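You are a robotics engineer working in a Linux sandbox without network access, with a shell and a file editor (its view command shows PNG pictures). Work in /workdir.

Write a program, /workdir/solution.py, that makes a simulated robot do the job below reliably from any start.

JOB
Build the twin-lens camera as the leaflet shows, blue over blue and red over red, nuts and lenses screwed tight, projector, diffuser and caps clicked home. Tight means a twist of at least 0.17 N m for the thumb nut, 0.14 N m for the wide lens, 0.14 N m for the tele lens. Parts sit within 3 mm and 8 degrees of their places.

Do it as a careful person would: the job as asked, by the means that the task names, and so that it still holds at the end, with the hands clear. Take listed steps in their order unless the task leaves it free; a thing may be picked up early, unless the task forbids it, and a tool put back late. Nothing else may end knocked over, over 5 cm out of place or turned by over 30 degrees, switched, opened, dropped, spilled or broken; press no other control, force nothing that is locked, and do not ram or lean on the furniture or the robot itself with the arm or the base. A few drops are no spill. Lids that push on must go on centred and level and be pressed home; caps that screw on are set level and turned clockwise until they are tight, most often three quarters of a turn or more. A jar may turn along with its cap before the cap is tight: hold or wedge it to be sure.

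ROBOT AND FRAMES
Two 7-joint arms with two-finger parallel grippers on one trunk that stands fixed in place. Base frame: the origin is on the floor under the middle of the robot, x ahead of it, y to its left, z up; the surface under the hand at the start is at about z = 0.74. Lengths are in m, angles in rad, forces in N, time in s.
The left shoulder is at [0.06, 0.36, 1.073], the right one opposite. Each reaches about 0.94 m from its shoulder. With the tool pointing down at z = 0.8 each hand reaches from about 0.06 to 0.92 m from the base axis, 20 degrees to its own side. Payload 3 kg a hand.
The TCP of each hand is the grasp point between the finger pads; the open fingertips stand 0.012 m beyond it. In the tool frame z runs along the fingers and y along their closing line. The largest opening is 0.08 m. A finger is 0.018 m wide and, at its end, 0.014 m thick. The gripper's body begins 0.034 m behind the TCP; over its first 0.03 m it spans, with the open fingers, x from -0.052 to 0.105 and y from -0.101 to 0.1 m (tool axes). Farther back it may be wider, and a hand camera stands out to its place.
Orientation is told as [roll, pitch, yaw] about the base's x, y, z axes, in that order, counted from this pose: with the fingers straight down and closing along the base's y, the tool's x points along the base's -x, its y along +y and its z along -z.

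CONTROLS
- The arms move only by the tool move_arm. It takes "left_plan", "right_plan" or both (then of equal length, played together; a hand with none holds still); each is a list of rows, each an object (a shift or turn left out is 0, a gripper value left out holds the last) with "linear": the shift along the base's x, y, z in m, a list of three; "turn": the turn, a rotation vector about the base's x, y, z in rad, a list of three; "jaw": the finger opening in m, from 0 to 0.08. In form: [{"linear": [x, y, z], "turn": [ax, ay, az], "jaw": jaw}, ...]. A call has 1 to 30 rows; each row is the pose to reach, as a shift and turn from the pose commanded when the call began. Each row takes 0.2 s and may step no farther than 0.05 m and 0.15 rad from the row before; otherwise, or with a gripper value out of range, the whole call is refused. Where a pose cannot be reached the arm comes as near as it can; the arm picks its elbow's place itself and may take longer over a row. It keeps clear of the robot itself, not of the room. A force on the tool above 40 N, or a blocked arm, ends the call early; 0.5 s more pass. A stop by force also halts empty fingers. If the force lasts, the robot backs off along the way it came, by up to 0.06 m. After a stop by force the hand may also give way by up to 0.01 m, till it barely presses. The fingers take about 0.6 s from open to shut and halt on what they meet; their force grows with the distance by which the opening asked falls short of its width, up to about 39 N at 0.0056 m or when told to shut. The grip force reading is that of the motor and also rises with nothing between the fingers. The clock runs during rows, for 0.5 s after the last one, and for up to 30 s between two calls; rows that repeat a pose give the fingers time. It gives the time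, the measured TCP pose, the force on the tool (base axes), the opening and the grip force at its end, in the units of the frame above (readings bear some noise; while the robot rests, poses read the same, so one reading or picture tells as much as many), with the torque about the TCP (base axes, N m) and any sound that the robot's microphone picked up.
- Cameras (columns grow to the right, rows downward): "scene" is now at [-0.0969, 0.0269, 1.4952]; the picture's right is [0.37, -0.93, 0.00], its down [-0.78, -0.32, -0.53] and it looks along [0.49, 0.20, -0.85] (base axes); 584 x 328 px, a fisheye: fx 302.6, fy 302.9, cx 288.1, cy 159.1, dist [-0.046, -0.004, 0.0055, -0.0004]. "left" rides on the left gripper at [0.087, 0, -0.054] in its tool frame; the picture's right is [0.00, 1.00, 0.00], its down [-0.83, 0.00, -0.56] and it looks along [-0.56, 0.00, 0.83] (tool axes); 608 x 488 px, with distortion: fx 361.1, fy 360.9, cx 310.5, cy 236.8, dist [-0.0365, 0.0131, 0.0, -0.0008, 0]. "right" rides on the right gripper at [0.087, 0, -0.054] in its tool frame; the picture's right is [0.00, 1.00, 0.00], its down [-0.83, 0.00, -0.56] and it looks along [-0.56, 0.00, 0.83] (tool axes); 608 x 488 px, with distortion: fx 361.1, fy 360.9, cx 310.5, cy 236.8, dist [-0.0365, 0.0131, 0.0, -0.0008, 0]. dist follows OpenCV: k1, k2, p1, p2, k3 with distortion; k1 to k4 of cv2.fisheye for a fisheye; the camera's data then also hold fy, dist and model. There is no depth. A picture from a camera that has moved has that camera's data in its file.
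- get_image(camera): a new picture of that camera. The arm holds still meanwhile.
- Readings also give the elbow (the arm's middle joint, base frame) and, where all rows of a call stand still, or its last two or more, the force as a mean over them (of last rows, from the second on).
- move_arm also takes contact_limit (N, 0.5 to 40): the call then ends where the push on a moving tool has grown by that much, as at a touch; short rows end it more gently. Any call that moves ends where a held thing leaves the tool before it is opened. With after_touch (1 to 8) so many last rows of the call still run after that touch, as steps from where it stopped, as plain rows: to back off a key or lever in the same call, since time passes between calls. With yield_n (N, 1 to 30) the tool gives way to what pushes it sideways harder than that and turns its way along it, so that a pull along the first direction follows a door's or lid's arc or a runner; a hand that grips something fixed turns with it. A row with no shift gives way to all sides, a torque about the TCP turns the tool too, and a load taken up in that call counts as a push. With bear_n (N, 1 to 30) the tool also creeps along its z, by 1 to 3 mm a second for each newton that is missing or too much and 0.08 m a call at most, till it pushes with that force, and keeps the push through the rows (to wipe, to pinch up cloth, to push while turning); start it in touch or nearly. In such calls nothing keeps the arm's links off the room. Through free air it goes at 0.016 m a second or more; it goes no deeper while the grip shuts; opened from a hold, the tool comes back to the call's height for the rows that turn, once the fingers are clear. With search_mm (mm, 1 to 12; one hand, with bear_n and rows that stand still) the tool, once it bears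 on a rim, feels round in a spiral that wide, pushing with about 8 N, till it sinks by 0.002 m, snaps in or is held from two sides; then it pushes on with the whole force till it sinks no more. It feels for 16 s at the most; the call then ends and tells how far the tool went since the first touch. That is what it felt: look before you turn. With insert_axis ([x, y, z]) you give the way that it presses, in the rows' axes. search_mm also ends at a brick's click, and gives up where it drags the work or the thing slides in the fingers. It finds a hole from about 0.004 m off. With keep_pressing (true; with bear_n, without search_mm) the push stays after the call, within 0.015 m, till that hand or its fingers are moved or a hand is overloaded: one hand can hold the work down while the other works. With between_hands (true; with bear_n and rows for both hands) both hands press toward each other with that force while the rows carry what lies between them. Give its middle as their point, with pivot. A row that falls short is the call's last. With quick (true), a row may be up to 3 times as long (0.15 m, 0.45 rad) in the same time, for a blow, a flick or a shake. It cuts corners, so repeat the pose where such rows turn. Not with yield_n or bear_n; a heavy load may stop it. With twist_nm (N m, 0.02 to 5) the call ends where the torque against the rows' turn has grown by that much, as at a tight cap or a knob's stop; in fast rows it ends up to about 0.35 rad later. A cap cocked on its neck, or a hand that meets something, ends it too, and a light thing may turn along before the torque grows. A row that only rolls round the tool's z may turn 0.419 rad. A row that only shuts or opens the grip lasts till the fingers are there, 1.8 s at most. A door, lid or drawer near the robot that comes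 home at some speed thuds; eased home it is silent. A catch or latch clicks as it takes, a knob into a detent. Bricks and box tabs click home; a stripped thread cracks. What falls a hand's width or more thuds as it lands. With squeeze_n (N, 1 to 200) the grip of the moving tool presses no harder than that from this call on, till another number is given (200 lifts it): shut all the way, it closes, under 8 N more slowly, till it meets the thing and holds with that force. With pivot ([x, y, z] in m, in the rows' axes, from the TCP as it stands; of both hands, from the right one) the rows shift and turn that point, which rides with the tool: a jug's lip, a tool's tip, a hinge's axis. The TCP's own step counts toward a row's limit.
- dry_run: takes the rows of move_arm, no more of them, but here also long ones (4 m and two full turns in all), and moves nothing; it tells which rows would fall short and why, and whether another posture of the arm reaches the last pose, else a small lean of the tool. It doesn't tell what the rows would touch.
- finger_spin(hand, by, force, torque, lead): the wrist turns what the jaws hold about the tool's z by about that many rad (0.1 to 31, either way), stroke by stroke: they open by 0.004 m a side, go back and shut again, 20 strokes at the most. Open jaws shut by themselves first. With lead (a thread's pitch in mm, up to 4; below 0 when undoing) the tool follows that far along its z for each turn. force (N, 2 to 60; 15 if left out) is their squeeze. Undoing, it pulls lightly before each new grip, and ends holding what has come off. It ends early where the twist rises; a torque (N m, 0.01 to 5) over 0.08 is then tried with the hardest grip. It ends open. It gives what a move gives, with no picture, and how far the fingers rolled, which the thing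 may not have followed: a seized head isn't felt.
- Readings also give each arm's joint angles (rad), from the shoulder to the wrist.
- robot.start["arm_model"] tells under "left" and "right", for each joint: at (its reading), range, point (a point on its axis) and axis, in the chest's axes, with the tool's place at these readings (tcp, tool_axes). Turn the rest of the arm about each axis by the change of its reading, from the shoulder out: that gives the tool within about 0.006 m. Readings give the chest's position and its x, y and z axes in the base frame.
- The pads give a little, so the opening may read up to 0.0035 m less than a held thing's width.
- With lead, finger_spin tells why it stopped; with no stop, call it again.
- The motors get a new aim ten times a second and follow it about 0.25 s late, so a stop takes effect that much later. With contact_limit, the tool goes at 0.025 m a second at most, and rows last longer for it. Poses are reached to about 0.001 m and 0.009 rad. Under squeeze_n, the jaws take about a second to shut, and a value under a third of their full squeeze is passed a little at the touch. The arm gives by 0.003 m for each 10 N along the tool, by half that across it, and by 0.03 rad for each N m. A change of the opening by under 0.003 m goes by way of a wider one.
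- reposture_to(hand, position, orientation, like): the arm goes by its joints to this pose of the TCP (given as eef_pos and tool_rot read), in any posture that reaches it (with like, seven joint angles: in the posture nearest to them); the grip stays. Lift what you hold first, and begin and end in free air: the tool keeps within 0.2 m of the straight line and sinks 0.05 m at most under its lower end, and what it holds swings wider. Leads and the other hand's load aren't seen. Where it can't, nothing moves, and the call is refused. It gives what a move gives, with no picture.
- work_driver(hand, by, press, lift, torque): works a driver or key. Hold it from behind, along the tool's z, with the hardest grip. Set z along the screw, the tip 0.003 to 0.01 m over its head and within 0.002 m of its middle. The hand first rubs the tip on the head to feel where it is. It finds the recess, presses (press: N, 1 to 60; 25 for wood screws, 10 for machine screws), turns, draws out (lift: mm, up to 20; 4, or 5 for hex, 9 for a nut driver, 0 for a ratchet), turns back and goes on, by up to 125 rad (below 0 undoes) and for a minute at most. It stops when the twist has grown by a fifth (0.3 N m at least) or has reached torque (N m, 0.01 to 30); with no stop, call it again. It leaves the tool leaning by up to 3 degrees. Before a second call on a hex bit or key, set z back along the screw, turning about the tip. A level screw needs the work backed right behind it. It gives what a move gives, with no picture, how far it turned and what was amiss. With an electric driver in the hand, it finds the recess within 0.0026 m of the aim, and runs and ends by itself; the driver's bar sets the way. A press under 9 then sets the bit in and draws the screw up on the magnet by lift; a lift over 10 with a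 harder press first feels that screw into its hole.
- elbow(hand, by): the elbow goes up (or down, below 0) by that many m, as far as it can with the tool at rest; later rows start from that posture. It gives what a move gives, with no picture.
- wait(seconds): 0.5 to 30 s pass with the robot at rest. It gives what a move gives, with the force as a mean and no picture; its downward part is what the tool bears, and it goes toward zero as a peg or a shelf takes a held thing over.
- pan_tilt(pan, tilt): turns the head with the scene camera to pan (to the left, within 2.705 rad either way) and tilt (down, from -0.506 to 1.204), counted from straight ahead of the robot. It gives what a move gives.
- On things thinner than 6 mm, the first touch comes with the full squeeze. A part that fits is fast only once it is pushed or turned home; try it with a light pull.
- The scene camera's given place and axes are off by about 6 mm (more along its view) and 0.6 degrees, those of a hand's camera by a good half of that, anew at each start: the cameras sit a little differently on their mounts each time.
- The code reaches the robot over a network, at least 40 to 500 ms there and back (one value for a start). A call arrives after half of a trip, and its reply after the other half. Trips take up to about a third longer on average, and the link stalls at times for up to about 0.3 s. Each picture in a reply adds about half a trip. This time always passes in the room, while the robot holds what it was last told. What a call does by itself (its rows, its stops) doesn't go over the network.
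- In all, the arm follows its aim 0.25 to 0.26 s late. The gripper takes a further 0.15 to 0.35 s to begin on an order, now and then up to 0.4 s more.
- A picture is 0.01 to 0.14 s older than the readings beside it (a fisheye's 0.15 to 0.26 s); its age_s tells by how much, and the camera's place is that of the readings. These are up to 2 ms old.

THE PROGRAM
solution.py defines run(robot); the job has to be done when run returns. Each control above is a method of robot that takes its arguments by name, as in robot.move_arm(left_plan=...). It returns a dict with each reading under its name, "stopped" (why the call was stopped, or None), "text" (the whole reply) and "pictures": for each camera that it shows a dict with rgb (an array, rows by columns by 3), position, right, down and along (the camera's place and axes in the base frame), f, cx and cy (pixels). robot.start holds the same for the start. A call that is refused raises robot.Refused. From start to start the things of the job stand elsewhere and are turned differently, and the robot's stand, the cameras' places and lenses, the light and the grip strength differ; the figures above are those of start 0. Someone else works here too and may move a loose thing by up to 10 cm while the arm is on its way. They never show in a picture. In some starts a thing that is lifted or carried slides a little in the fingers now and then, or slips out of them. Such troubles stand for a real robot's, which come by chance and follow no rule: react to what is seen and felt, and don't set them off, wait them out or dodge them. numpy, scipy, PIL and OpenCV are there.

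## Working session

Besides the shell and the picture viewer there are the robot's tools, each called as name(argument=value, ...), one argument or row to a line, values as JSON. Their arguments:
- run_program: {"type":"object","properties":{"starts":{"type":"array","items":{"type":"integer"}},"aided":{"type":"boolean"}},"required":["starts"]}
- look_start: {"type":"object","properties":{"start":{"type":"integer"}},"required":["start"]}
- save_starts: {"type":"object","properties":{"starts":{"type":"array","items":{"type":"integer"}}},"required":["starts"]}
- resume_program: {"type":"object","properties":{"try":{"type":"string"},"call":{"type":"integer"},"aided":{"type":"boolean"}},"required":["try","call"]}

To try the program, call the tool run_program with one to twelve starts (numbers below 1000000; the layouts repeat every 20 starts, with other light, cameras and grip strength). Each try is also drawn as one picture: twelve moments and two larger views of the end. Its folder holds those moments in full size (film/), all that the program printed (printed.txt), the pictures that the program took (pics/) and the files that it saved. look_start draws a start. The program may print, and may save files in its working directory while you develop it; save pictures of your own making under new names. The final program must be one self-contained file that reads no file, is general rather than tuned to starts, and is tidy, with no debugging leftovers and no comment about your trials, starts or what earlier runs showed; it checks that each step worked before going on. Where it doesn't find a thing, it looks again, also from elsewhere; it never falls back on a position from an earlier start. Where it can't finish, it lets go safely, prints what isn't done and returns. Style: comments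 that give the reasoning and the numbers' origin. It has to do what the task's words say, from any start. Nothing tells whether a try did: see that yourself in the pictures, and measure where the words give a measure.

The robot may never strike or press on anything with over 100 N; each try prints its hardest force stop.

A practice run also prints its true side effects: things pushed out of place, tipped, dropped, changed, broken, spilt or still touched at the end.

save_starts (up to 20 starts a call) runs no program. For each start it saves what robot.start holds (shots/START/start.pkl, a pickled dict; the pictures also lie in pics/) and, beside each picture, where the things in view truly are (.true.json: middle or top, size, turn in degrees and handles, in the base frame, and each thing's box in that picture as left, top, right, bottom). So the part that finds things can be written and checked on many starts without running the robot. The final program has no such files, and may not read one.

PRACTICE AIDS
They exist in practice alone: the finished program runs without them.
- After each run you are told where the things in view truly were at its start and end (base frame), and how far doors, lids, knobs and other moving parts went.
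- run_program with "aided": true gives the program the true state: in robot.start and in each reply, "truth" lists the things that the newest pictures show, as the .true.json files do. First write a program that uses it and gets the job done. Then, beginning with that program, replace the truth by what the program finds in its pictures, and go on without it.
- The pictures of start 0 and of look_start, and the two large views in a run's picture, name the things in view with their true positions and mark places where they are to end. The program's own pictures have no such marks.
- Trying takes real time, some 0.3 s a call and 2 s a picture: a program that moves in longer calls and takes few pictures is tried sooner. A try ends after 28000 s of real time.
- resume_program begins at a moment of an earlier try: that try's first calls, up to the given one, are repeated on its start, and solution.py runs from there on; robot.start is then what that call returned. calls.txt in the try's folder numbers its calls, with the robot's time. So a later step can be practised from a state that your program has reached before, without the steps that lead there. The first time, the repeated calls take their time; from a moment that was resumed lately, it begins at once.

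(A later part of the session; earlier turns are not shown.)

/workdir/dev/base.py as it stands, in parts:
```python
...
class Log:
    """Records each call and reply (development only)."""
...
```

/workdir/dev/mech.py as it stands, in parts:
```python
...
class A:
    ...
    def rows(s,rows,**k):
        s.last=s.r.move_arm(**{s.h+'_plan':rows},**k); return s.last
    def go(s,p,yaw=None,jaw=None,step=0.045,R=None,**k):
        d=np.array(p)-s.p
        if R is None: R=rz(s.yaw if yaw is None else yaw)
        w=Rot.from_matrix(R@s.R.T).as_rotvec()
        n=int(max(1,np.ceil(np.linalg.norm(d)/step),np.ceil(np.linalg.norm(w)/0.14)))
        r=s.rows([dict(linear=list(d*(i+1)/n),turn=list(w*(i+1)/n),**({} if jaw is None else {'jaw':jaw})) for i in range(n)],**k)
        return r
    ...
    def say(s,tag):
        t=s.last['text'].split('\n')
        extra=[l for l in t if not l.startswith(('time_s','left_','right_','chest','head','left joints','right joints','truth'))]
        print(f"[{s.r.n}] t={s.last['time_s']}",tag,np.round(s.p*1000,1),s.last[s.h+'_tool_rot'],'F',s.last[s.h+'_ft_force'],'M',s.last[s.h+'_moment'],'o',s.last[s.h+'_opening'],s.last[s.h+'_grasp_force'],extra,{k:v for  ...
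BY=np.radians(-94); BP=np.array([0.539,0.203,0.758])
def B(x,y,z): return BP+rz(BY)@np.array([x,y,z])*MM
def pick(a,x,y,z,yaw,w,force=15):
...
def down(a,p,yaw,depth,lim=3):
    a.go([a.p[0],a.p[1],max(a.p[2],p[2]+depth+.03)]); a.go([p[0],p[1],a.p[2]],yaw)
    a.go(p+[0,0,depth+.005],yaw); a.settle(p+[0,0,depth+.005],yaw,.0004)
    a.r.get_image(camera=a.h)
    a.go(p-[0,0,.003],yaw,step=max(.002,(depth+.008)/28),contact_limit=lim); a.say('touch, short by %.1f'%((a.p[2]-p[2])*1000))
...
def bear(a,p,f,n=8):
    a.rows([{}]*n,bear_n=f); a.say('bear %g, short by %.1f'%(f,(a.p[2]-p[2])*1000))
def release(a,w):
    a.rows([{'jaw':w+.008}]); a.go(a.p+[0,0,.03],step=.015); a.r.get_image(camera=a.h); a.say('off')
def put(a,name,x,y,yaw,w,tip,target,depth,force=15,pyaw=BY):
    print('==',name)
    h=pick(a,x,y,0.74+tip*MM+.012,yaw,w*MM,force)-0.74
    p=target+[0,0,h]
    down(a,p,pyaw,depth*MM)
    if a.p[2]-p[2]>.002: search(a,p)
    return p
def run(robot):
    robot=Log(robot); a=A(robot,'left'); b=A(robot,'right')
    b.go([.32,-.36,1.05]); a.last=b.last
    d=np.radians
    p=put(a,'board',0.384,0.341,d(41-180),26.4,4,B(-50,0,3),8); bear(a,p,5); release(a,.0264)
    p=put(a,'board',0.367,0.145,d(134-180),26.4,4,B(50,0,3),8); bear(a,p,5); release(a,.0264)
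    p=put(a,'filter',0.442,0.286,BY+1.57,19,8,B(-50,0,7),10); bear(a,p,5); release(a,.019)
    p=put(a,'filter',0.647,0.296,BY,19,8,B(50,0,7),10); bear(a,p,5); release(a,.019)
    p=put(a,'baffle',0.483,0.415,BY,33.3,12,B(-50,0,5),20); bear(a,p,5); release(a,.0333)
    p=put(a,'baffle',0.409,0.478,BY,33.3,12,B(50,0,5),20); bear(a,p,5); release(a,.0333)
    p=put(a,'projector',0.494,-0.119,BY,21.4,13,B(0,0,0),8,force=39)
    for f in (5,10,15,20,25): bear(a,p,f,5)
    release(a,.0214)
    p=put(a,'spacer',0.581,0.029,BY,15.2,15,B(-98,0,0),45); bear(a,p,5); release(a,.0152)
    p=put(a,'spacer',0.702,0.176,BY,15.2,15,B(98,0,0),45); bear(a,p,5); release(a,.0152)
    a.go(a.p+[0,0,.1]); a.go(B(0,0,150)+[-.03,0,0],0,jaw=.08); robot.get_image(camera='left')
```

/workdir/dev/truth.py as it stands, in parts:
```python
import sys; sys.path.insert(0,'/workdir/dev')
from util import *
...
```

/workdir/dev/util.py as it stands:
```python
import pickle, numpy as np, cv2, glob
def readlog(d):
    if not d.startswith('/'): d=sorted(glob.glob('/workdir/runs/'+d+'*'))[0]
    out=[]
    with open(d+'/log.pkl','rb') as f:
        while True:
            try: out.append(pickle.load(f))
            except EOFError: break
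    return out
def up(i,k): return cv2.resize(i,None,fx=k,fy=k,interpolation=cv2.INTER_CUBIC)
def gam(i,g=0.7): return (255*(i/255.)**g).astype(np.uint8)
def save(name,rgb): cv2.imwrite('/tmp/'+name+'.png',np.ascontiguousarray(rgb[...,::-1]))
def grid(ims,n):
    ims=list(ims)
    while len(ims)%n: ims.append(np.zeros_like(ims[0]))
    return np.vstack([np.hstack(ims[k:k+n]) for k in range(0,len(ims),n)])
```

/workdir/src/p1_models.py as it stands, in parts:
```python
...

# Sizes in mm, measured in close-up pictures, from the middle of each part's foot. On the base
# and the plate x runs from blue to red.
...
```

View /tmp/a.png

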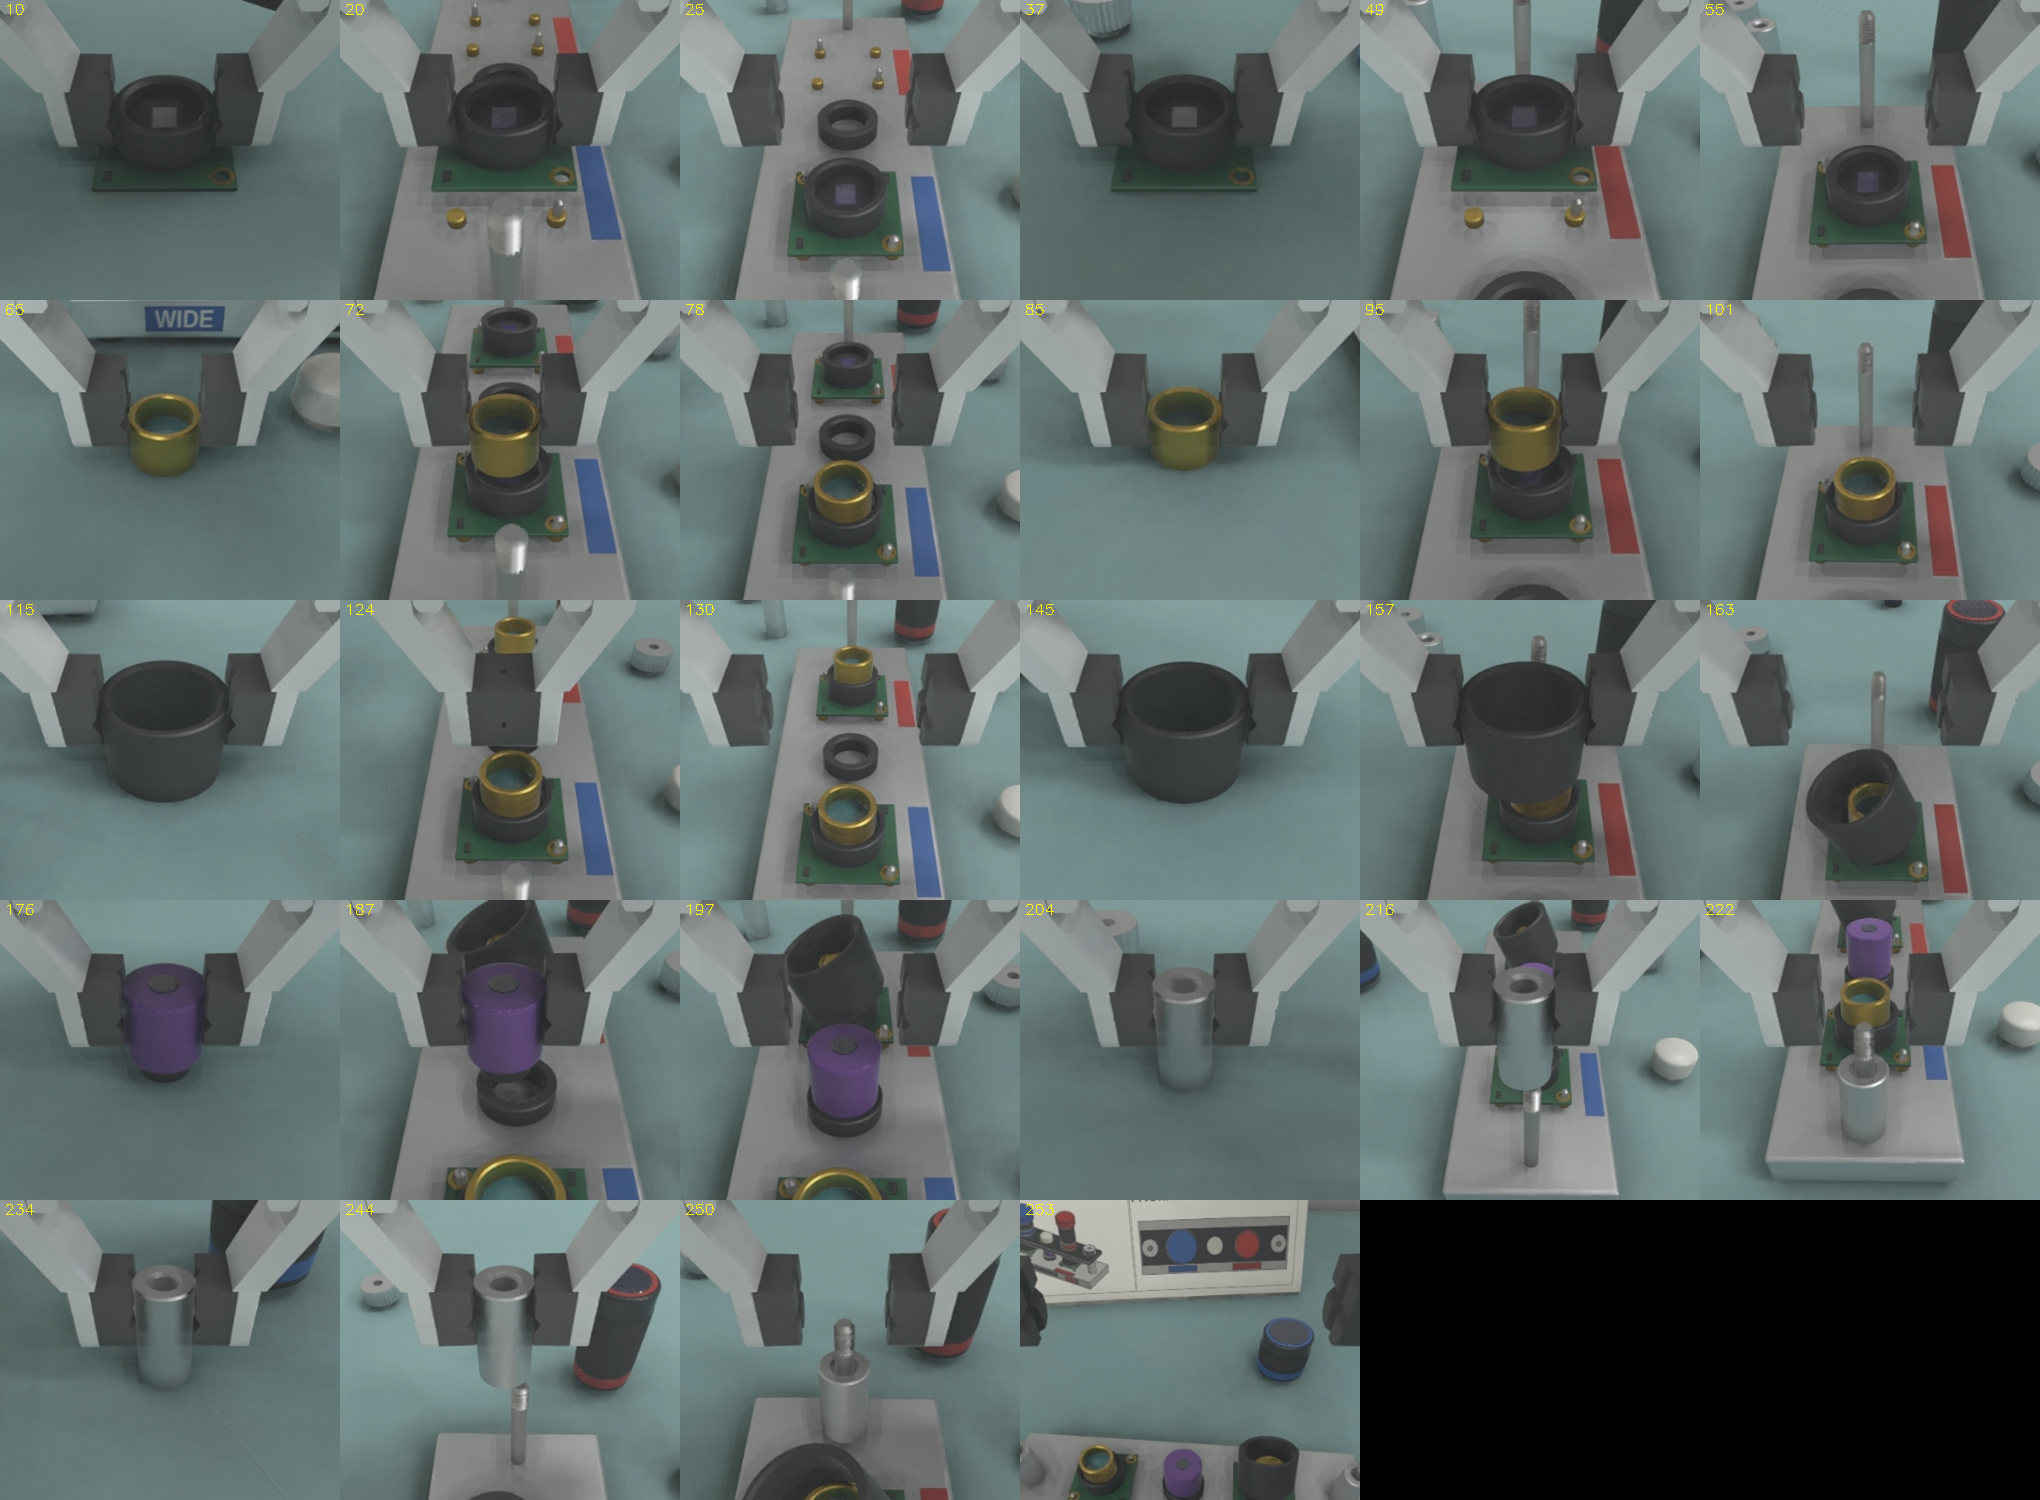

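```bash
cd /workdir && python3 - <<'E'
s=open('dev/mech.py').read()
i=s.index('def run(robot):')
s=s[:i]+'''
def look(a):
    global BP,BY
    r=a.r.get_image(camera=a.h)
    for t in r.get('truth',[]):
        if t['name']=='camera base': print('base',t['centre'],t['yaw']); BP=np.array(t['centre'][:2]+[0.758]); BY=np.radians(t['yaw'])
def run(robot):
    global BP,BY
    robot=Log(robot); a=A(robot,'left'); b=A(robot,'right')
    a.last=robot.wait(seconds=.5)
    d=np.radians
    look(a)
    p=put(a,'baffle',0.484,0.416,BY,33.3,12,B(-50,0,6),20,pyaw=BY); bear(a,p,5); release(a,.0333); look(a)
    p=put(a,'baffle',0.409,0.478,BY,33.3,12,B(50,0,6),20,pyaw=BY); bear(a,p,5); release(a,.0333); look(a)
    p=put(a,'projector',0.494,-0.119,BY,21.4,13,B(0,0,1),8,force=39,pyaw=BY)
    for f in (5,10,15): bear(a,p,f,5)
    release(a,.0214); look(a)
    p=put(a,'spacer',0.581,0.029,BY,15.2,15,B(-98,0,0),45,pyaw=BY); bear(a,p,5); release(a,.0152); look(a)
    p=put(a,'spacer',0.702,0.176,0,15.2,15,B(98,0,0),45,pyaw=BY); bear(a,p,5); release(a,.0152); look(a)
    p=put(a,'plate',0.596,0.532,d(-115),48,14-4,B(0,0,30-14),15,pyaw=BY,force=25); bear(a,p,5); release(a,.048); look(a)
    a.go(a.p+[0,0,.1]); a.go(B(0,0,150)+[-.03,0,0],0,jaw=.08); robot.get_image(camera='left')
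'''
open('dev/mech.py','w').write(s)
E
cat dev/base.py dev/mech.py > solution.py
```

```text
(no output)
```

resume_program(
  try="008_start118",
  call=130,
  aided=true,
)

```text
start 118: the program ran to its end; ended at 400 s after 179 calls; force stops 0; side effects: none; picture: runs/009_start118/film.png
truly, at the start (base frame, m): camera base middle [0.539, 0.203, 0.771], turned -94.0 degrees; sensor board middle [0.384, 0.341, 0.747], turned 41.0 degrees; filter cell middle [0.442, 0.286, 0.747], turned 167.0 degrees; light baffle middle [0.483, 0.415, 0.751], turned 138.0 degrees; spacer middle [0.581, 0.029, 0.755], turned 154.0 degrees; sensor board middle [0.367, 0.145, 0.747], turned 134.0 degrees; filter cell middle [0.647, 0.296, 0.747], turned -17.0 degrees; light baffle middle [0.409, 0.478, 0.751], turned -75.0 degrees; spacer middle [0.702, 0.176, 0.755], turned -136.0 degrees; front plate middle [0.596, 0.532, 0.759], turned -115.0 degrees; thumb nut middle [0.441, 0.116, 0.747], turned -1.0 degrees; thumb nut middle [0.607, -0.042, 0.747], turned -27.0 degrees; dot projector middle [0.494, -0.119, 0.753], turned -67.0 degrees; diffuser middle [0.457, 0.232, 0.749], turned -66.0 degrees; wide lens middle [0.661, 0.122, 0.76], turned -178.0 degrees; lens cap middle [0.336, 0.054, 0.746], turned 124.0 degrees
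truly, at the end (base frame, m): camera base middle [0.536, 0.209, 0.771], turned -95.0 degrees; sensor board middle [0.541, 0.259, 0.769], turned 85.0 degrees; filter cell middle [0.541, 0.258, 0.778], turned 79.0 degrees; light baffle middle [0.541, 0.258, 0.775], turned 137.0 degrees; sensor board middle [0.533, 0.159, 0.769], turned 85.0 degrees; filter cell middle [0.533, 0.16, 0.778], turned -14.0 degrees; light baffle middle [0.533, 0.159, 0.775], turned -66.0 degrees; front plate middle [0.537, 0.209, 0.793], turned -95.0 degrees; thumb nut middle [0.441, 0.116, 0.747], turned -1.0 degrees; thumb nut middle [0.607, -0.042, 0.747], turned -27.0 degrees; dot projector middle [0.536, 0.209, 0.773], turned -66.0 degrees; diffuser middle [0.457, 0.232, 0.749], turned -66.0 degrees; wide lens middle [0.661, 0.122, 0.76], turned -178.0 degrees; lens cap middle [0.336, 0.054, 0.746], turned 124.0 degrees; tele lens middle [0.475, 0.044, 0.77], turned 8.0 degrees; lens cap middle [0.701, -0.046, 0.746], turned 121.0 degrees
 was asked; the commanded pose now lies on the row's line, as far along as the tool got"] {}
[114] t=313.5 search, short by -0.7 [543.5 301.4 784.9] [-0.003, 0.0, -1.658] F [-1.2, 0.1, 1.5] M [0.01, -0.03, 0.0] o 0.0152 12.7 ['the left tool went since the first touch: [-0.0004, -0.0003, -0.0434]', 'stopped in row 2 (left hand): it sank and bears again, or is held from two sides; the commanded pose is now the measured one'] {}
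[115] t=315.7 bear 5, short by -0.7 [543.6 301.3 784.9] [-0.003, 0.0, -1.658] F [-1.3, -0.3, 4.9] M [0.02, 0.01, -0.01] o 0.0152 12.4 [] {}
[118] t=318.9 off [542.7 302.4 812.8] [-0.005, -0.002, -1.66] F [0.9, -0.9, 0.8] M [0.01, -0.03, 0.0] o 0.0231 0.1 [] {}
base [0.535, 0.204, 0.771] -95.0
== spacer
[132] t=333.7 grip [702.2 175.9 767.2] [0.0, 0.002, 0.005] F [1.0, 0.5, -0.3] M [-0.04, 0.01, -0.01] o 0.0156 13.3 [] {}
[140] t=343.1 touch, short by 36.4 [526.1 106.6 821.6] [0.007, 0.0, -1.656] F [1.8, -1.2, 0.0] M [-0.01, -0.01, -0.03] o 0.0156 12.6 ["stopped in row 10 (left hand): the force on the tool changed by as much as was asked; the commanded pose now lies on the row's line, as far along as the tool got"] {}
[141] t=358.3 search, short by -2.8 [528.8 111.2 782.4] [-0.002, 0.0, -1.648] F [0.3, 0.7, 0.7] M [-0.03, -0.02, -0.02] o 0.0148 12.3 ['the left tool went since the first touch: [0.0025, 0.0046, -0.0026]', 'stopped in row 2 (left hand): it sank and bears again, or is held from two sides; the commanded pose is now the measured one'] {}
[142] t=360.5 bear 5, short by -2.8 [529.  111.  782.4] [0.0, 0.0, -1.648] F [-1.5, 1.0, 5.0] M [0.02, 0.03, -0.01] o 0.0148 12.7 [] {}
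[145] t=363.2 off [529.9 111.1 811. ] [-0.002, 0.002, -1.648] F [1.2, 0.8, -0.1] M [0.0, 0.04, 0.01] o 0.0231 0.1 [] {}
base [0.536, 0.209, 0.771] -95.0
== plate
[157] t=375.7 grip [596.2 531.8 762.8] [0.007, 0.002, -2.005] F [-0.3, 0.0, -0.3] M [-0.02, -0.03, 0.02] o 0.0479 26.6 [] {}
[171] t=389.6 touch, short by -0.4 [536.3 207.5 796.4] [0.0, 0.0, -1.651] F [0.0, 0.0, -0.9] M [0.11, -0.01, 0.02] o 0.0479 26.0 ["stopped in row 12 (left hand): the force on the tool changed by as much as was asked; the commanded pose now lies on the row's line, as far along as the tool got"] {}
[172] t=391.7 bear 5, short by -0.2 [537.  208.2 796.6] [0.0, 0.0, -1.651] F [-0.7, 0.7, 3.2] M [0.19, -0.05, -0.05] o 0.0479 26.2 [] {}
[175] t=395.3 off [534.9 208.7 824.9] [0.0, 0.0, -1.651] F [0.9, 0.4, -0.5] M [0.0, 0.01, -0.02] o 0.056 0.1 [] {}
base [0.536, 0.209, 0.771] -95.0
```

```bash
cd /workdir && cut -c1-330 runs/009_start118/printed.txt | sed -e 's/the commanded pose.*//' -e 's/stopped in row//' -e 's/(left hand): //' -e 's/the force on the tool changed by as much as was asked/touch/' | head -34; head -3 runs/009_start118/calls.txt | cut -c1-200; tail -3 runs/009_start118/calls.txt | cut -c1-200
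```

```text
base [0.536, 0.204, 0.771] -95.0
== baffle
[18] t=203.6 grip [484.3 415.9 763.3] [0.007, 0.002, -1.662] F [0.1, -0.2, 0.5] M [-0.03, 0.04, 0.01] o 0.0325 12.7 [] {}
[28] t=215.3 touch, short by 11.5 [540.9 254.6 798.8] [-0.003, -0.003, -1.661] F [-0.1, 0.2, -0.1] M [0.0, 0.02, 0.0] o 0.0325 12.9 [" 8 touch; 
[29] t=217.9 search, short by 0.1 [541.1 253.8 787.4] [0.002, 0.002, -1.655] F [-0.3, -0.4, 0.8] M [-0.01, -0.02, -0.03] o 0.0325 12.7 ['the left tool went since the first touch: [-0.0001, -0.0004, -0.0109]', ' 2 it sank and bears again, or is held from two sides; 
[30] t=220.1 bear 5, short by 0.0 [541.2 253.7 787.3] [0.002, 0.002, -1.655] F [-2.6, 0.5, 5.6] M [0.02, -0.03, 0.02] o 0.0325 12.8 [] {}
[33] t=222.8 off [540.8 254.5 813.9] [0.0, 0.002, -1.655] F [0.4, -0.5, -0.6] M [-0.01, 0.01, 0.01] o 0.0413 0.0 [] {}
base [0.536, 0.204, 0.771] -95.0
== baffle
[42] t=232.8 grip [409.1 478.2 764.6] [-0.002, 0.002, -1.657] F [0.5, 0.6, 0.7] M [0.02, 0.02, 0.0] o 0.0327 12.9 [] {}
[56] t=249.6 touch, short by -0.1 [532.1 154.4 788.5] [0.0, 0.0, -1.658] F [0.2, 0.7, -0.6] M [0.02, -0.02, 0.04] o 0.0327 12.9 [" 14 touch; 
[57] t=251.8 bear 5, short by -0.1 [531.9 154.7 788.5] [0.0, 0.0, -1.658] F [0.1, -0.8, 4.3] M [0.06, 0.06, 0.0] o 0.0327 12.8 [] {}
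[60] t=254.4 off [530.8 154.  814.9] [0.0, 0.0, -1.658] F [0.1, -0.4, 0.0] M [0.0, -0.02, -0.05] o 0.0416 0.0 [] {}
base [0.536, 0.204, 0.771] -95.0
== projector
[74] t=268.0 grip [ 494.5 -119.8  764.2] [0.003, 0.0, -1.66] F [0.2, -0.8, -0.4] M [0.04, -0.01, 0.0] o 0.0207 42.0 [] {}
[88] t=280.7 touch, short by 6.9 [536.1 205.4 790.1] [-0.005, 0.007, -1.661] F [0.3, 0.2, 0.3] M [0.02, -0.01, 0.01] o 0.0205 42.5 [" 6 touch; 
[89] t=283.1 search, short by 0.2 [534.9 203.3 783.4] [0.004, 0.0, -1.663] F [1.0, 0.2, 0.9] M [0.07, 0.06, -0.01] o 0.0205 42.2 ['the left tool went since the first touch: [-0.0004, 0.0002, -0.0008]', 'heard: snap', ' 2 it sank and bears again, or is held from two sides; 
[90] t=284.7 bear 5, short by 0.3 [534.8 203.3 783.5] [0.005, 0.0, -1.663] F [-0.6, 0.8, 2.3] M [0.07, 0.01, -0.02] o 0.0207 41.8 [] {}
[91] t=286.2 bear 10, short by 0.2 [534.9 203.3 783.4] [0.007, 0.0, -1.663] F [-3.0, 1.7, 6.6] M [0.11, 0.02, -0.05] o 0.0207 42.0 [] {}
[92] t=287.8 bear 15, short by 0.2 [534.9 203.3 783.4] [0.007, 0.0, -1.663] F [-5.0, 1.9, 16.6] M [0.15, 0.03, -0.01] o 0.0207 42.1 [] {}
[95] t=291.0 off [535.2 205.3 808. ] [-0.005, 0.0, -1.665] F [-0.3, -0.1, -0.4] M [0.01, -0.05, 0.0] o 0.0298 0.0 [] {}
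base [0.535, 0.204, 0.771] -95.0
== spacer
[104] t=300.2 grip [580.9  28.8 767.6] [0.003, 0.004, -1.66] F [0.6, 0.4, -0.3] M [0.01, 0.0, 0.01] o 0.0153 12.8 [] {}
[113] t=308.6 touch, short by 43.1 [544.  302.  828.7] [-0.002, 0.004, -1.66] F [-0.6, -0.1, 1.3] M [-0.01, -0.02, -0.03] o 0.0152 11.8 [" 5 touch; 
[114] t=313.5 search, short by -0.7 [543.5 301.4 784.9] [-0.003, 0.0, -1.658] F [-1.2, 0.1, 1.5] M [0.01, -0.03, 0.0] o 0.0152 12.7 ['the left tool went since the first touch: [-0.0004, -0.0003, -0.0434]', ' 2 it sank and bears again, or is held from two sides; 
[115] t=315.7 bear 5, short by -0.7 [543.6 301.3 784.9] [-0.003, 0.0, -1.658] F [-1.3, -0.3, 4.9] M [0.02, 0.01, -0.01] o 0.0152 12.4 [] {}
[118] t=318.9 off [542.7 302.4 812.8] [-0.005, -0.002, -1.66] F [0.9, -0.9, 0.8] M [0.01, -0.03, 0.0] o 0.0231 0.1 [] {}
base [0.535, 0.204, 0.771] -95.0
== spacer
[132] t=333.7 grip [702.2 175.9 767.2] [0.0, 0.002, 0.005] F [1.0, 0.5, -0.3] M [-0.04, 0.01, -0.01] o 0.0156 13.3 [] {}
[140] t=343.1 touch, short by 36.4 [526.1 106.6 821.6] [0.007, 0.0, -1.656] F [1.8, -1.2, 0.0] M [-0.01, -0.01, -0.03] o 0.0156 12.6 [" 10 touch; 
[141] t=358.3 search, short by -2.8 [528.8 111.2 782.4] [-0.002, 0.0, -1.648] F [0.3, 0.7, 0.7] M [-0.03, -0.02, -0.02] o 0.0148 12.3 ['the left tool went since the first touch: [0.0025, 0.0046, -0.0026]', ' 2 it sank and bears again, or is held from two sides; 
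1 2.9 s move_arm
2 3.7 s move_arm
3 7.8 s move_arm
307 396.7 s move_arm
308 400.0 s move_arm
309 400.0 s get_image
```

```bash
cd /workdir && python3 - <<'E'
s=open('dev/mech.py').read()
i=s.index('def run(robot):')
s=s[:i]+'''
def run(robot):
    global BP,BY
    robot=Log(robot); a=A(robot,'left'); b=A(robot,'right')
    a.last=robot.wait(seconds=.5)
    d=np.radians
    look(a)
    h=pick(a,0.441,0.116,0.74+.003+.012,BY+np.pi,.023,25)-.74
    p=B(-98,0,36)+[0,0,h]
    down(a,p,BY+np.pi,.012); bear(a,p,3)
    for k in range(11):
        a.rows([{'turn':[0,0,-.2]},{'turn':[0,0,-.4]}],bear_n=3,twist_nm=.25); a.say('turn %d short %.1f'%(k,(a.p[2]-p[2])*1000))
        if a.last['stopped']: break
    robot.get_image(camera='left')
    a.last=robot.finger_spin(hand='left',by=12,force=25,torque=0.22,lead=1); a.say('spin short %.1f'%((a.p[2]-p[2])*1000))
    robot.get_image(camera='left')
    a.go(a.p+[0,0,.03],step=.015); look(a)
    h=pick(a,0.607,-0.042,0.74+.003+.012,BY,.023,25)-.74
    p=B(98,0,36)+[0,0,h]
    down(a,p,BY,.012); bear(a,p,3)
    a.last=robot.finger_spin(hand='left',by=25,force=25,torque=0.22,lead=1); a.say('spin short %.1f'%((a.p[2]-p[2])*1000))
    robot.get_image(camera='left')
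    a.go(a.p+[0,0,.03],step=.015); look(a)
    a.go(a.p+[0,0,.1]); a.go(B(0,0,150)+[-.03,0,0],0,jaw=.08); robot.get_image(camera='left')
'''
s=s.replace('''{k:v for k,v in s.last.items() if 'sound' in k})''',''')''').replace("        print(f\"[{s.r.n}]","        extra=[l.split('; the commanded')[0].replace('the force on the tool changed by as much as was asked','touch').replace('(left hand)','') for l in extra if 'stops so far' not in l]\n        print(f\"[{s.r.n}]")
open('dev/mech.py','w').write(s)
E
cat dev/base.py dev/mech.py > solution.py
```

```text
(no output)
```

resume_program(
  try="009_start118",
  call=309,
  aided=true,
)

```text
start 118: the program ran to its end; ended at 603 s after 72 calls; force stops 4, the hardest at 43 N; side effects: none; picture: runs/010_start118/film.png
truly, at the start (base frame, m): camera base middle [0.539, 0.203, 0.771], turned -94.0 degrees; sensor board middle [0.384, 0.341, 0.747], turned 41.0 degrees; filter cell middle [0.442, 0.286, 0.747], turned 167.0 degrees; light baffle middle [0.483, 0.415, 0.751], turned 138.0 degrees; spacer middle [0.581, 0.029, 0.755], turned 154.0 degrees; sensor board middle [0.367, 0.145, 0.747], turned 134.0 degrees; filter cell middle [0.647, 0.296, 0.747], turned -17.0 degrees; light baffle middle [0.409, 0.478, 0.751], turned -75.0 degrees; spacer middle [0.702, 0.176, 0.755], turned -136.0 degrees; front plate middle [0.596, 0.532, 0.759], turned -115.0 degrees; thumb nut middle [0.441, 0.116, 0.747], turned -1.0 degrees; thumb nut middle [0.607, -0.042, 0.747], turned -27.0 degrees; dot projector middle [0.494, -0.119, 0.753], turned -67.0 degrees; diffuser middle [0.457, 0.232, 0.749], turned -66.0 degrees; wide lens middle [0.661, 0.122, 0.76], turned -178.0 degrees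; lens cap middle [0.336, 0.054, 0.746], turned 124.0 degrees
truly, at the end (base frame, m): camera base middle [0.533, 0.203, 0.771], turned -96.0 degrees; sensor board middle [0.538, 0.253, 0.769], turned 84.0 degrees; filter cell middle [0.539, 0.254, 0.778], turned 77.0 degrees; light baffle middle [0.539, 0.254, 0.775], turned 136.0 degrees; spacer middle [0.543, 0.301, 0.773], turned 154.0 degrees; sensor board middle [0.528, 0.154, 0.769], turned 84.0 degrees; filter cell middle [0.528, 0.154, 0.778], turned -13.0 degrees; light baffle middle [0.529, 0.154, 0.775], turned -73.0 degrees; spacer middle [0.522, 0.106, 0.773], turned 120.0 degrees; front plate middle [0.508, 0.212, 0.78], turned -97.0 degrees; thumb nut middle [0.543, 0.301, 0.805], turned 158.0 degrees; thumb nut middle [0.522, 0.106, 0.804], turned -3.0 degrees; dot projector middle [0.533, 0.203, 0.773], turned -68.0 degrees; diffuser middle [0.457, 0.232, 0.749], turned -66.0 degrees; wide lens middle [0.661, 0.122, 0.76], turned -178.0 degrees; lens cap middle [0.336, 0.054, 0.746], turned 124.0 degrees
6 301.7 827. ] [0.0, -0.002, 1.466] F [-0.3, 0.1, 0.0] M [-0.01, -0.04, 0.0] o 0.0224 23.2 ['stopped in row 8 : touch']
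[30] t=440.6 bear 3, short by 7.7 [544.8 301.9 826.9] [0.0, -0.002, 1.466] F [-0.8, 0.3, 2.2] M [-0.01, -0.01, 0.0] o 0.0224 23.9 []
[31] t=441.7 turn 0 short 7.6 [545.1 301.4 826.8] [-0.002, 0.0, 1.068] F [-0.9, -0.6, 3.1] M [-0.02, 0.05, 0.0] o 0.0224 23.3 []
[32] t=442.7 turn 1 short 7.5 [544.8 301.4 826.7] [-0.002, 0.0, 0.663] F [-0.6, -1.0, 3.3] M [0.0, 0.02, -0.02] o 0.0224 23.2 []
[33] t=444.1 turn 2 short 7.2 [544.1 301.4 826.4] [0.0, 0.002, 0.267] F [-0.8, -0.2, -0.1] M [0.0, 0.01, 0.01] o 0.0223 27.0 []
[34] t=445.1 turn 3 short 6.9 [544.4 301.  826.1] [0.0, 0.005, -0.136] F [-0.6, -0.5, 2.0] M [-0.04, 0.04, 0.01] o 0.0223 26.6 []
[35] t=446.4 turn 4 short 6.7 [544.1 301.3 825.9] [0.002, 0.0, -0.536] F [-0.6, -0.3, 2.1] M [0.02, 0.02, -0.04] o 0.0223 27.3 []
[36] t=447.9 turn 5 short 5.9 [544.6 301.5 825.1] [0.0, 0.002, -0.932] F [0.2, -0.3, -0.9] M [-0.01, 0.03, 0.01] o 0.0224 24.1 []
[37] t=448.9 turn 6 short 5.8 [544.7 301.1 825. ] [0.002, 0.0, -1.337] F [-1.7, -2.4, 6.2] M [-0.08, 0.07, 0.0] o 0.0224 23.9 []
[38] t=449.8 turn 7 short 5.7 [544.4 300.7 824.9] [0.0, -0.004, -1.74] F [-3.2, -1.4, 4.9] M [-0.09, 0.06, 0.02] o 0.0224 23.7 []
[39] t=450.8 turn 8 short 5.7 [544.2 300.8 824.9] [-0.003, -0.002, -2.138] F [-2.8, -1.6, 3.1] M [-0.07, 0.05, -0.01] o 0.0224 23.7 []
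[40] t=451.8 turn 9 short 5.7 [544.  301.2 824.9] [-0.002, -0.004, -2.536] F [-1.9, -2.2, 0.1] M [-0.07, 0.03, 0.03] o 0.0224 23.6 []
[41] t=452.7 turn 10 short 5.7 [544.1 301.5 824.9] [-0.005, -0.002, -2.937] F [-2.3, -1.2, 3.6] M [-0.04, 0.08, 0.01] o 0.0224 24.0 []
[43] t=510.8 spin short 3.2 [542.8 302.  822.4] [-0.005, 0.002, -2.73] F [0.2, 0.0, 0.2] M [-0.02, 0.0, -0.01] o 0.0354 0.1 ['fingers rolled: 12.008', 'strokes: 6']
base [0.534, 0.205, 0.771] -95.0
[55] t=523.8 grip [607.2 -41.4 753.9] [0.0, -0.003, -1.656] F [-0.2, -0.1, 0.4] M [0.0, -0.03, -0.01] o 0.0231 24.5 []
[64] t=532.2 touch, short by 8.7 [526.4 106.5 816.6] [0.0, -0.002, -1.658] F [0.2, 0.4, -0.3] M [0.01, 0.01, -0.01] o 0.0231 24.6 ['stopped in row 6 : touch']
[65] t=534.4 bear 3, short by 8.7 [526.6 106.5 816.6] [-0.001, 0.0, -1.658] F [-2.8, 2.3, 3.3] M [0.0, 0.04, -0.02] o 0.0231 24.6 []
[66] t=598.8 spin short 4.6 [522.6 105.8 812.5] [-0.011, -0.004, 1.81] F [-0.2, -0.2, -0.1] M [0.0, -0.03, -0.02] o 0.0367 0.0 ['fingers rolled: 18.5', 'strokes: 7']
base [0.533, 0.203, 0.771] -96.0
```

```bash
cd /workdir && cat runs/010_start118/printed.txt | head -16
```

```text
base [0.534, 0.204, 0.771] -96.0
[15] t=424.6 grip [445.8 114.1 765.2] [-0.047, 0.005, 1.473] F [-1.1, 0.0, -1.2] M [0.0, -0.01, -0.01] o 0.0224 23.8 []
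[29] t=438.4 touch, short by 7.8 [544.6 301.7 827. ] [0.0, -0.002, 1.466] F [-0.3, 0.1, 0.0] M [-0.01, -0.04, 0.0] o 0.0224 23.2 ['stopped in row 8 : touch']
[30] t=440.6 bear 3, short by 7.7 [544.8 301.9 826.9] [0.0, -0.002, 1.466] F [-0.8, 0.3, 2.2] M [-0.01, -0.01, 0.0] o 0.0224 23.9 []
[31] t=441.7 turn 0 short 7.6 [545.1 301.4 826.8] [-0.002, 0.0, 1.068] F [-0.9, -0.6, 3.1] M [-0.02, 0.05, 0.0] o 0.0224 23.3 []
[32] t=442.7 turn 1 short 7.5 [544.8 301.4 826.7] [-0.002, 0.0, 0.663] F [-0.6, -1.0, 3.3] M [0.0, 0.02, -0.02] o 0.0224 23.2 []
[33] t=444.1 turn 2 short 7.2 [544.1 301.4 826.4] [0.0, 0.002, 0.267] F [-0.8, -0.2, -0.1] M [0.0, 0.01, 0.01] o 0.0223 27.0 []
[34] t=445.1 turn 3 short 6.9 [544.4 301.  826.1] [0.0, 0.005, -0.136] F [-0.6, -0.5, 2.0] M [-0.04, 0.04, 0.01] o 0.0223 26.6 []
[35] t=446.4 turn 4 short 6.7 [544.1 301.3 825.9] [0.002, 0.0, -0.536] F [-0.6, -0.3, 2.1] M [0.02, 0.02, -0.04] o 0.0223 27.3 []
[36] t=447.9 turn 5 short 5.9 [544.6 301.5 825.1] [0.0, 0.002, -0.932] F [0.2, -0.3, -0.9] M [-0.01, 0.03, 0.01] o 0.0224 24.1 []
[37] t=448.9 turn 6 short 5.8 [544.7 301.1 825. ] [0.002, 0.0, -1.337] F [-1.7, -2.4, 6.2] M [-0.08, 0.07, 0.0] o 0.0224 23.9 []
[38] t=449.8 turn 7 short 5.7 [544.4 300.7 824.9] [0.0, -0.004, -1.74] F [-3.2, -1.4, 4.9] M [-0.09, 0.06, 0.02] o 0.0224 23.7 []
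[39] t=450.8 turn 8 short 5.7 [544.2 300.8 824.9] [-0.003, -0.002, -2.138] F [-2.8, -1.6, 3.1] M [-0.07, 0.05, -0.01] o 0.0224 23.7 []
[40] t=451.8 turn 9 short 5.7 [544.  301.2 824.9] [-0.002, -0.004, -2.536] F [-1.9, -2.2, 0.1] M [-0.07, 0.03, 0.03] o 0.0224 23.6 []
[41] t=452.7 turn 10 short 5.7 [544.1 301.5 824.9] [-0.005, -0.002, -2.937] F [-2.3, -1.2, 3.6] M [-0.04, 0.08, 0.01] o 0.0224 24.0 []
[43] t=510.8 spin short 3.2 [542.8 302.  822.4] [-0.005, 0.002, -2.73] F [0.2, 0.0, 0.2] M [-0.02, 0.0, -0.01] o 0.0354 0.1 ['fingers rolled: 12.008', 'strokes: 6']
```

```bash
cd /workdir && cat > dev/pics.py <<'E'
import sys; sys.path.insert(0,'/workdir/dev')
from util import *
L=readlog(sys.argv[1]); lo=int(sys.argv[2]) if len(sys.argv)>2 else 0; hi=int(sys.argv[3]) if len(sys.argv)>3 else 10**9
full=len(sys.argv)>4
ims=[]
for n,name,k,e in L:
    if name=='get_image' and lo<=n<=hi:
        i=list(e['pictures'].values())[0]['rgb'][::-1,::-1]
        i=cv2.resize(i,(456,366),interpolation=cv2.INTER_AREA) if full else i[:300,130:470]
        ims.append(cv2.putText(np.ascontiguousarray(gam(i,0.75)),str(n),(4,14),0,0.5,(255,255,0)))
    if e.get('stopped') and 'passed its limit' in e['stopped']: print(n,e['stopped'][:90],e['left_eef_pos'],e['left_tool_rot'])
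save('a',grid(ims,4 if full else 5))
E
python3 dev/pics.py 010
```

```text
8 stopped in row 3 (left hand): the force on the tool passed its limit at 40 N (the readings [0.4415, 0.1152, 0.7691] [0.002, 0.007, 1.464]
10 stopped in row 1 (left hand): the force on the tool passed its limit at 43 N (the readings [0.445, 0.1138, 0.7638] [-0.07, 0.01, 1.47]
12 stopped in row 1 (left hand): the force on the tool passed its limit at 43 N (the readings [0.4449, 0.1142, 0.7646] [-0.061, 0.009, 1.471]
14 stopped in row 1 (left hand): the force on the tool passed its limit at 43 N (the readings [0.4457, 0.114, 0.7654] [-0.066, 0.005, 1.473]
```

View /tmp/a.png

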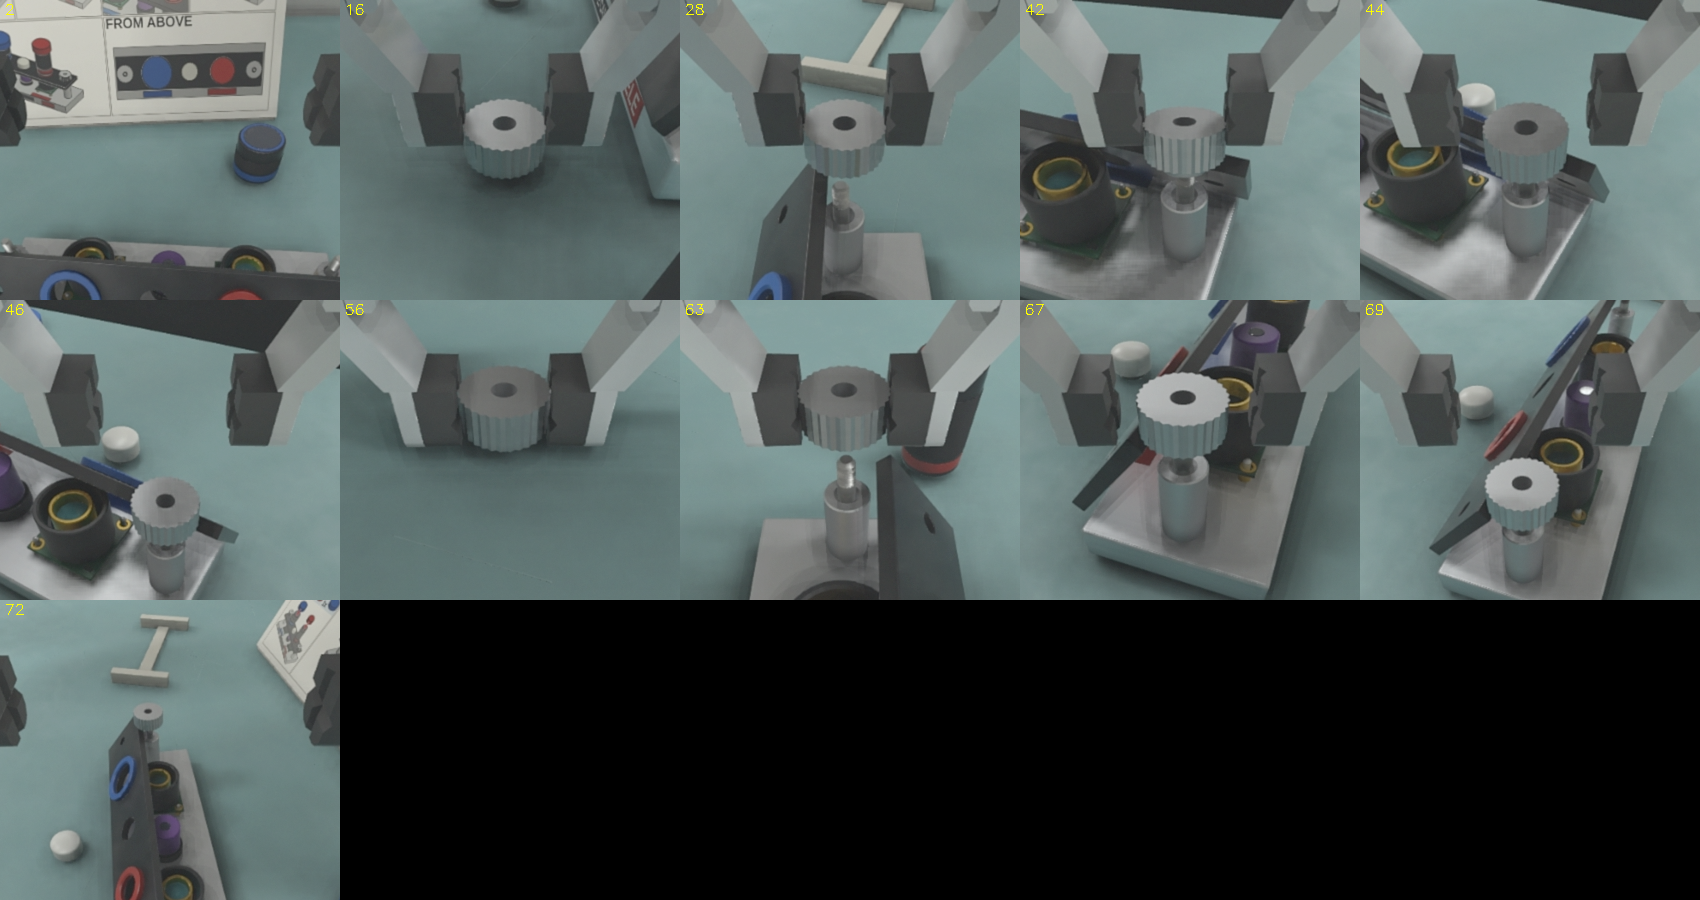

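```bash
cd /workdir && python3 - <<'E'
s=open('dev/mech.py').read()
i=s.index('def run(robot):')
s=s[:i]+'''
def screw(a,p,tq,lead,force=25):
    for k in range(4):
        a.last=a.r.finger_spin(hand='left',by=31,force=force,torque=tq,lead=lead); a.say('spin short %.1f'%((a.p[2]-p[2])*1000))
        r=a.r.get_image(camera='left')
        for t in r.get('truth',[]):
            if t['centre'][2]>.8 or t['name']=='camera base': print('    ',t['name'],t['centre'],t['yaw'],t['tilt'],t['foot_top_z'])
        if a.last['stopped'] or 'twist' in a.last['text']: break
    a.go(a.p+[0,0,.03],step=.015); look(a)
def run(robot):
    global BP,BY
    robot=Log(robot); a=A(robot,'left'); b=A(robot,'right')
    b.go([.32,-.36,1.05]); a.last=b.last
    d=np.radians
    p=put(a,'spacer',0.581,0.029,0,15.2,15,B(-98,0,0),45,pyaw=BY); bear(a,p,5); release(a,.0152); look(a)
    p=put(a,'spacer',0.702,0.176,0,15.2,15,B(98,0,0),45,pyaw=BY); bear(a,p,5); release(a,.0152); look(a)
    p=put(a,'plate',0.596,0.532,d(-115),48,14-4,B(0,0,30-14),15,pyaw=BY,force=25); bear(a,p,5); release(a,.048); look(a)
    for x,y,s in ((0.441,0.116,-98),(0.607,-0.042,98)):
        print('== nut')
        h=pick(a,x,y,0.74+.003+.012,0,.023,25)-.74
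        p=B(s,0,36)+[0,0,h]
        down(a,p,BY,.012); bear(a,p,3)
        screw(a,p,.22,1.25)
    p=put(a,'diffuser',0.457,0.232,0,22.7,9,B(0,0,30),8,force=39,pyaw=BY)
    for f in (5,10,15): bear(a,p,f,5)
    release(a,.0227); look(a)
    for n,x,y,s,w,tip in (('wide',0.661,0.122,-50,.04,.026),('tele',0.475,0.044,50,.031,.046)):
        print('==',n)
        h=pick(a,x,y,0.74+tip+.012,0,w,25)-.74
        p=B(s,0,32)+[0,0,h]
        down(a,p,BY,.012); bear(a,p,3)
        screw(a,p,.2,1.25)
    a.go(a.p+[0,0,.1]); a.go(B(0,0,170)+[-.03,0,0],0,jaw=.08); robot.get_image(camera='left')
'''
s=s.replace("0.88","0.92")
open('dev/mech.py','w').write(s)
E
cat dev/base.py dev/mech.py > solution.py
```

```text
(no output)
```

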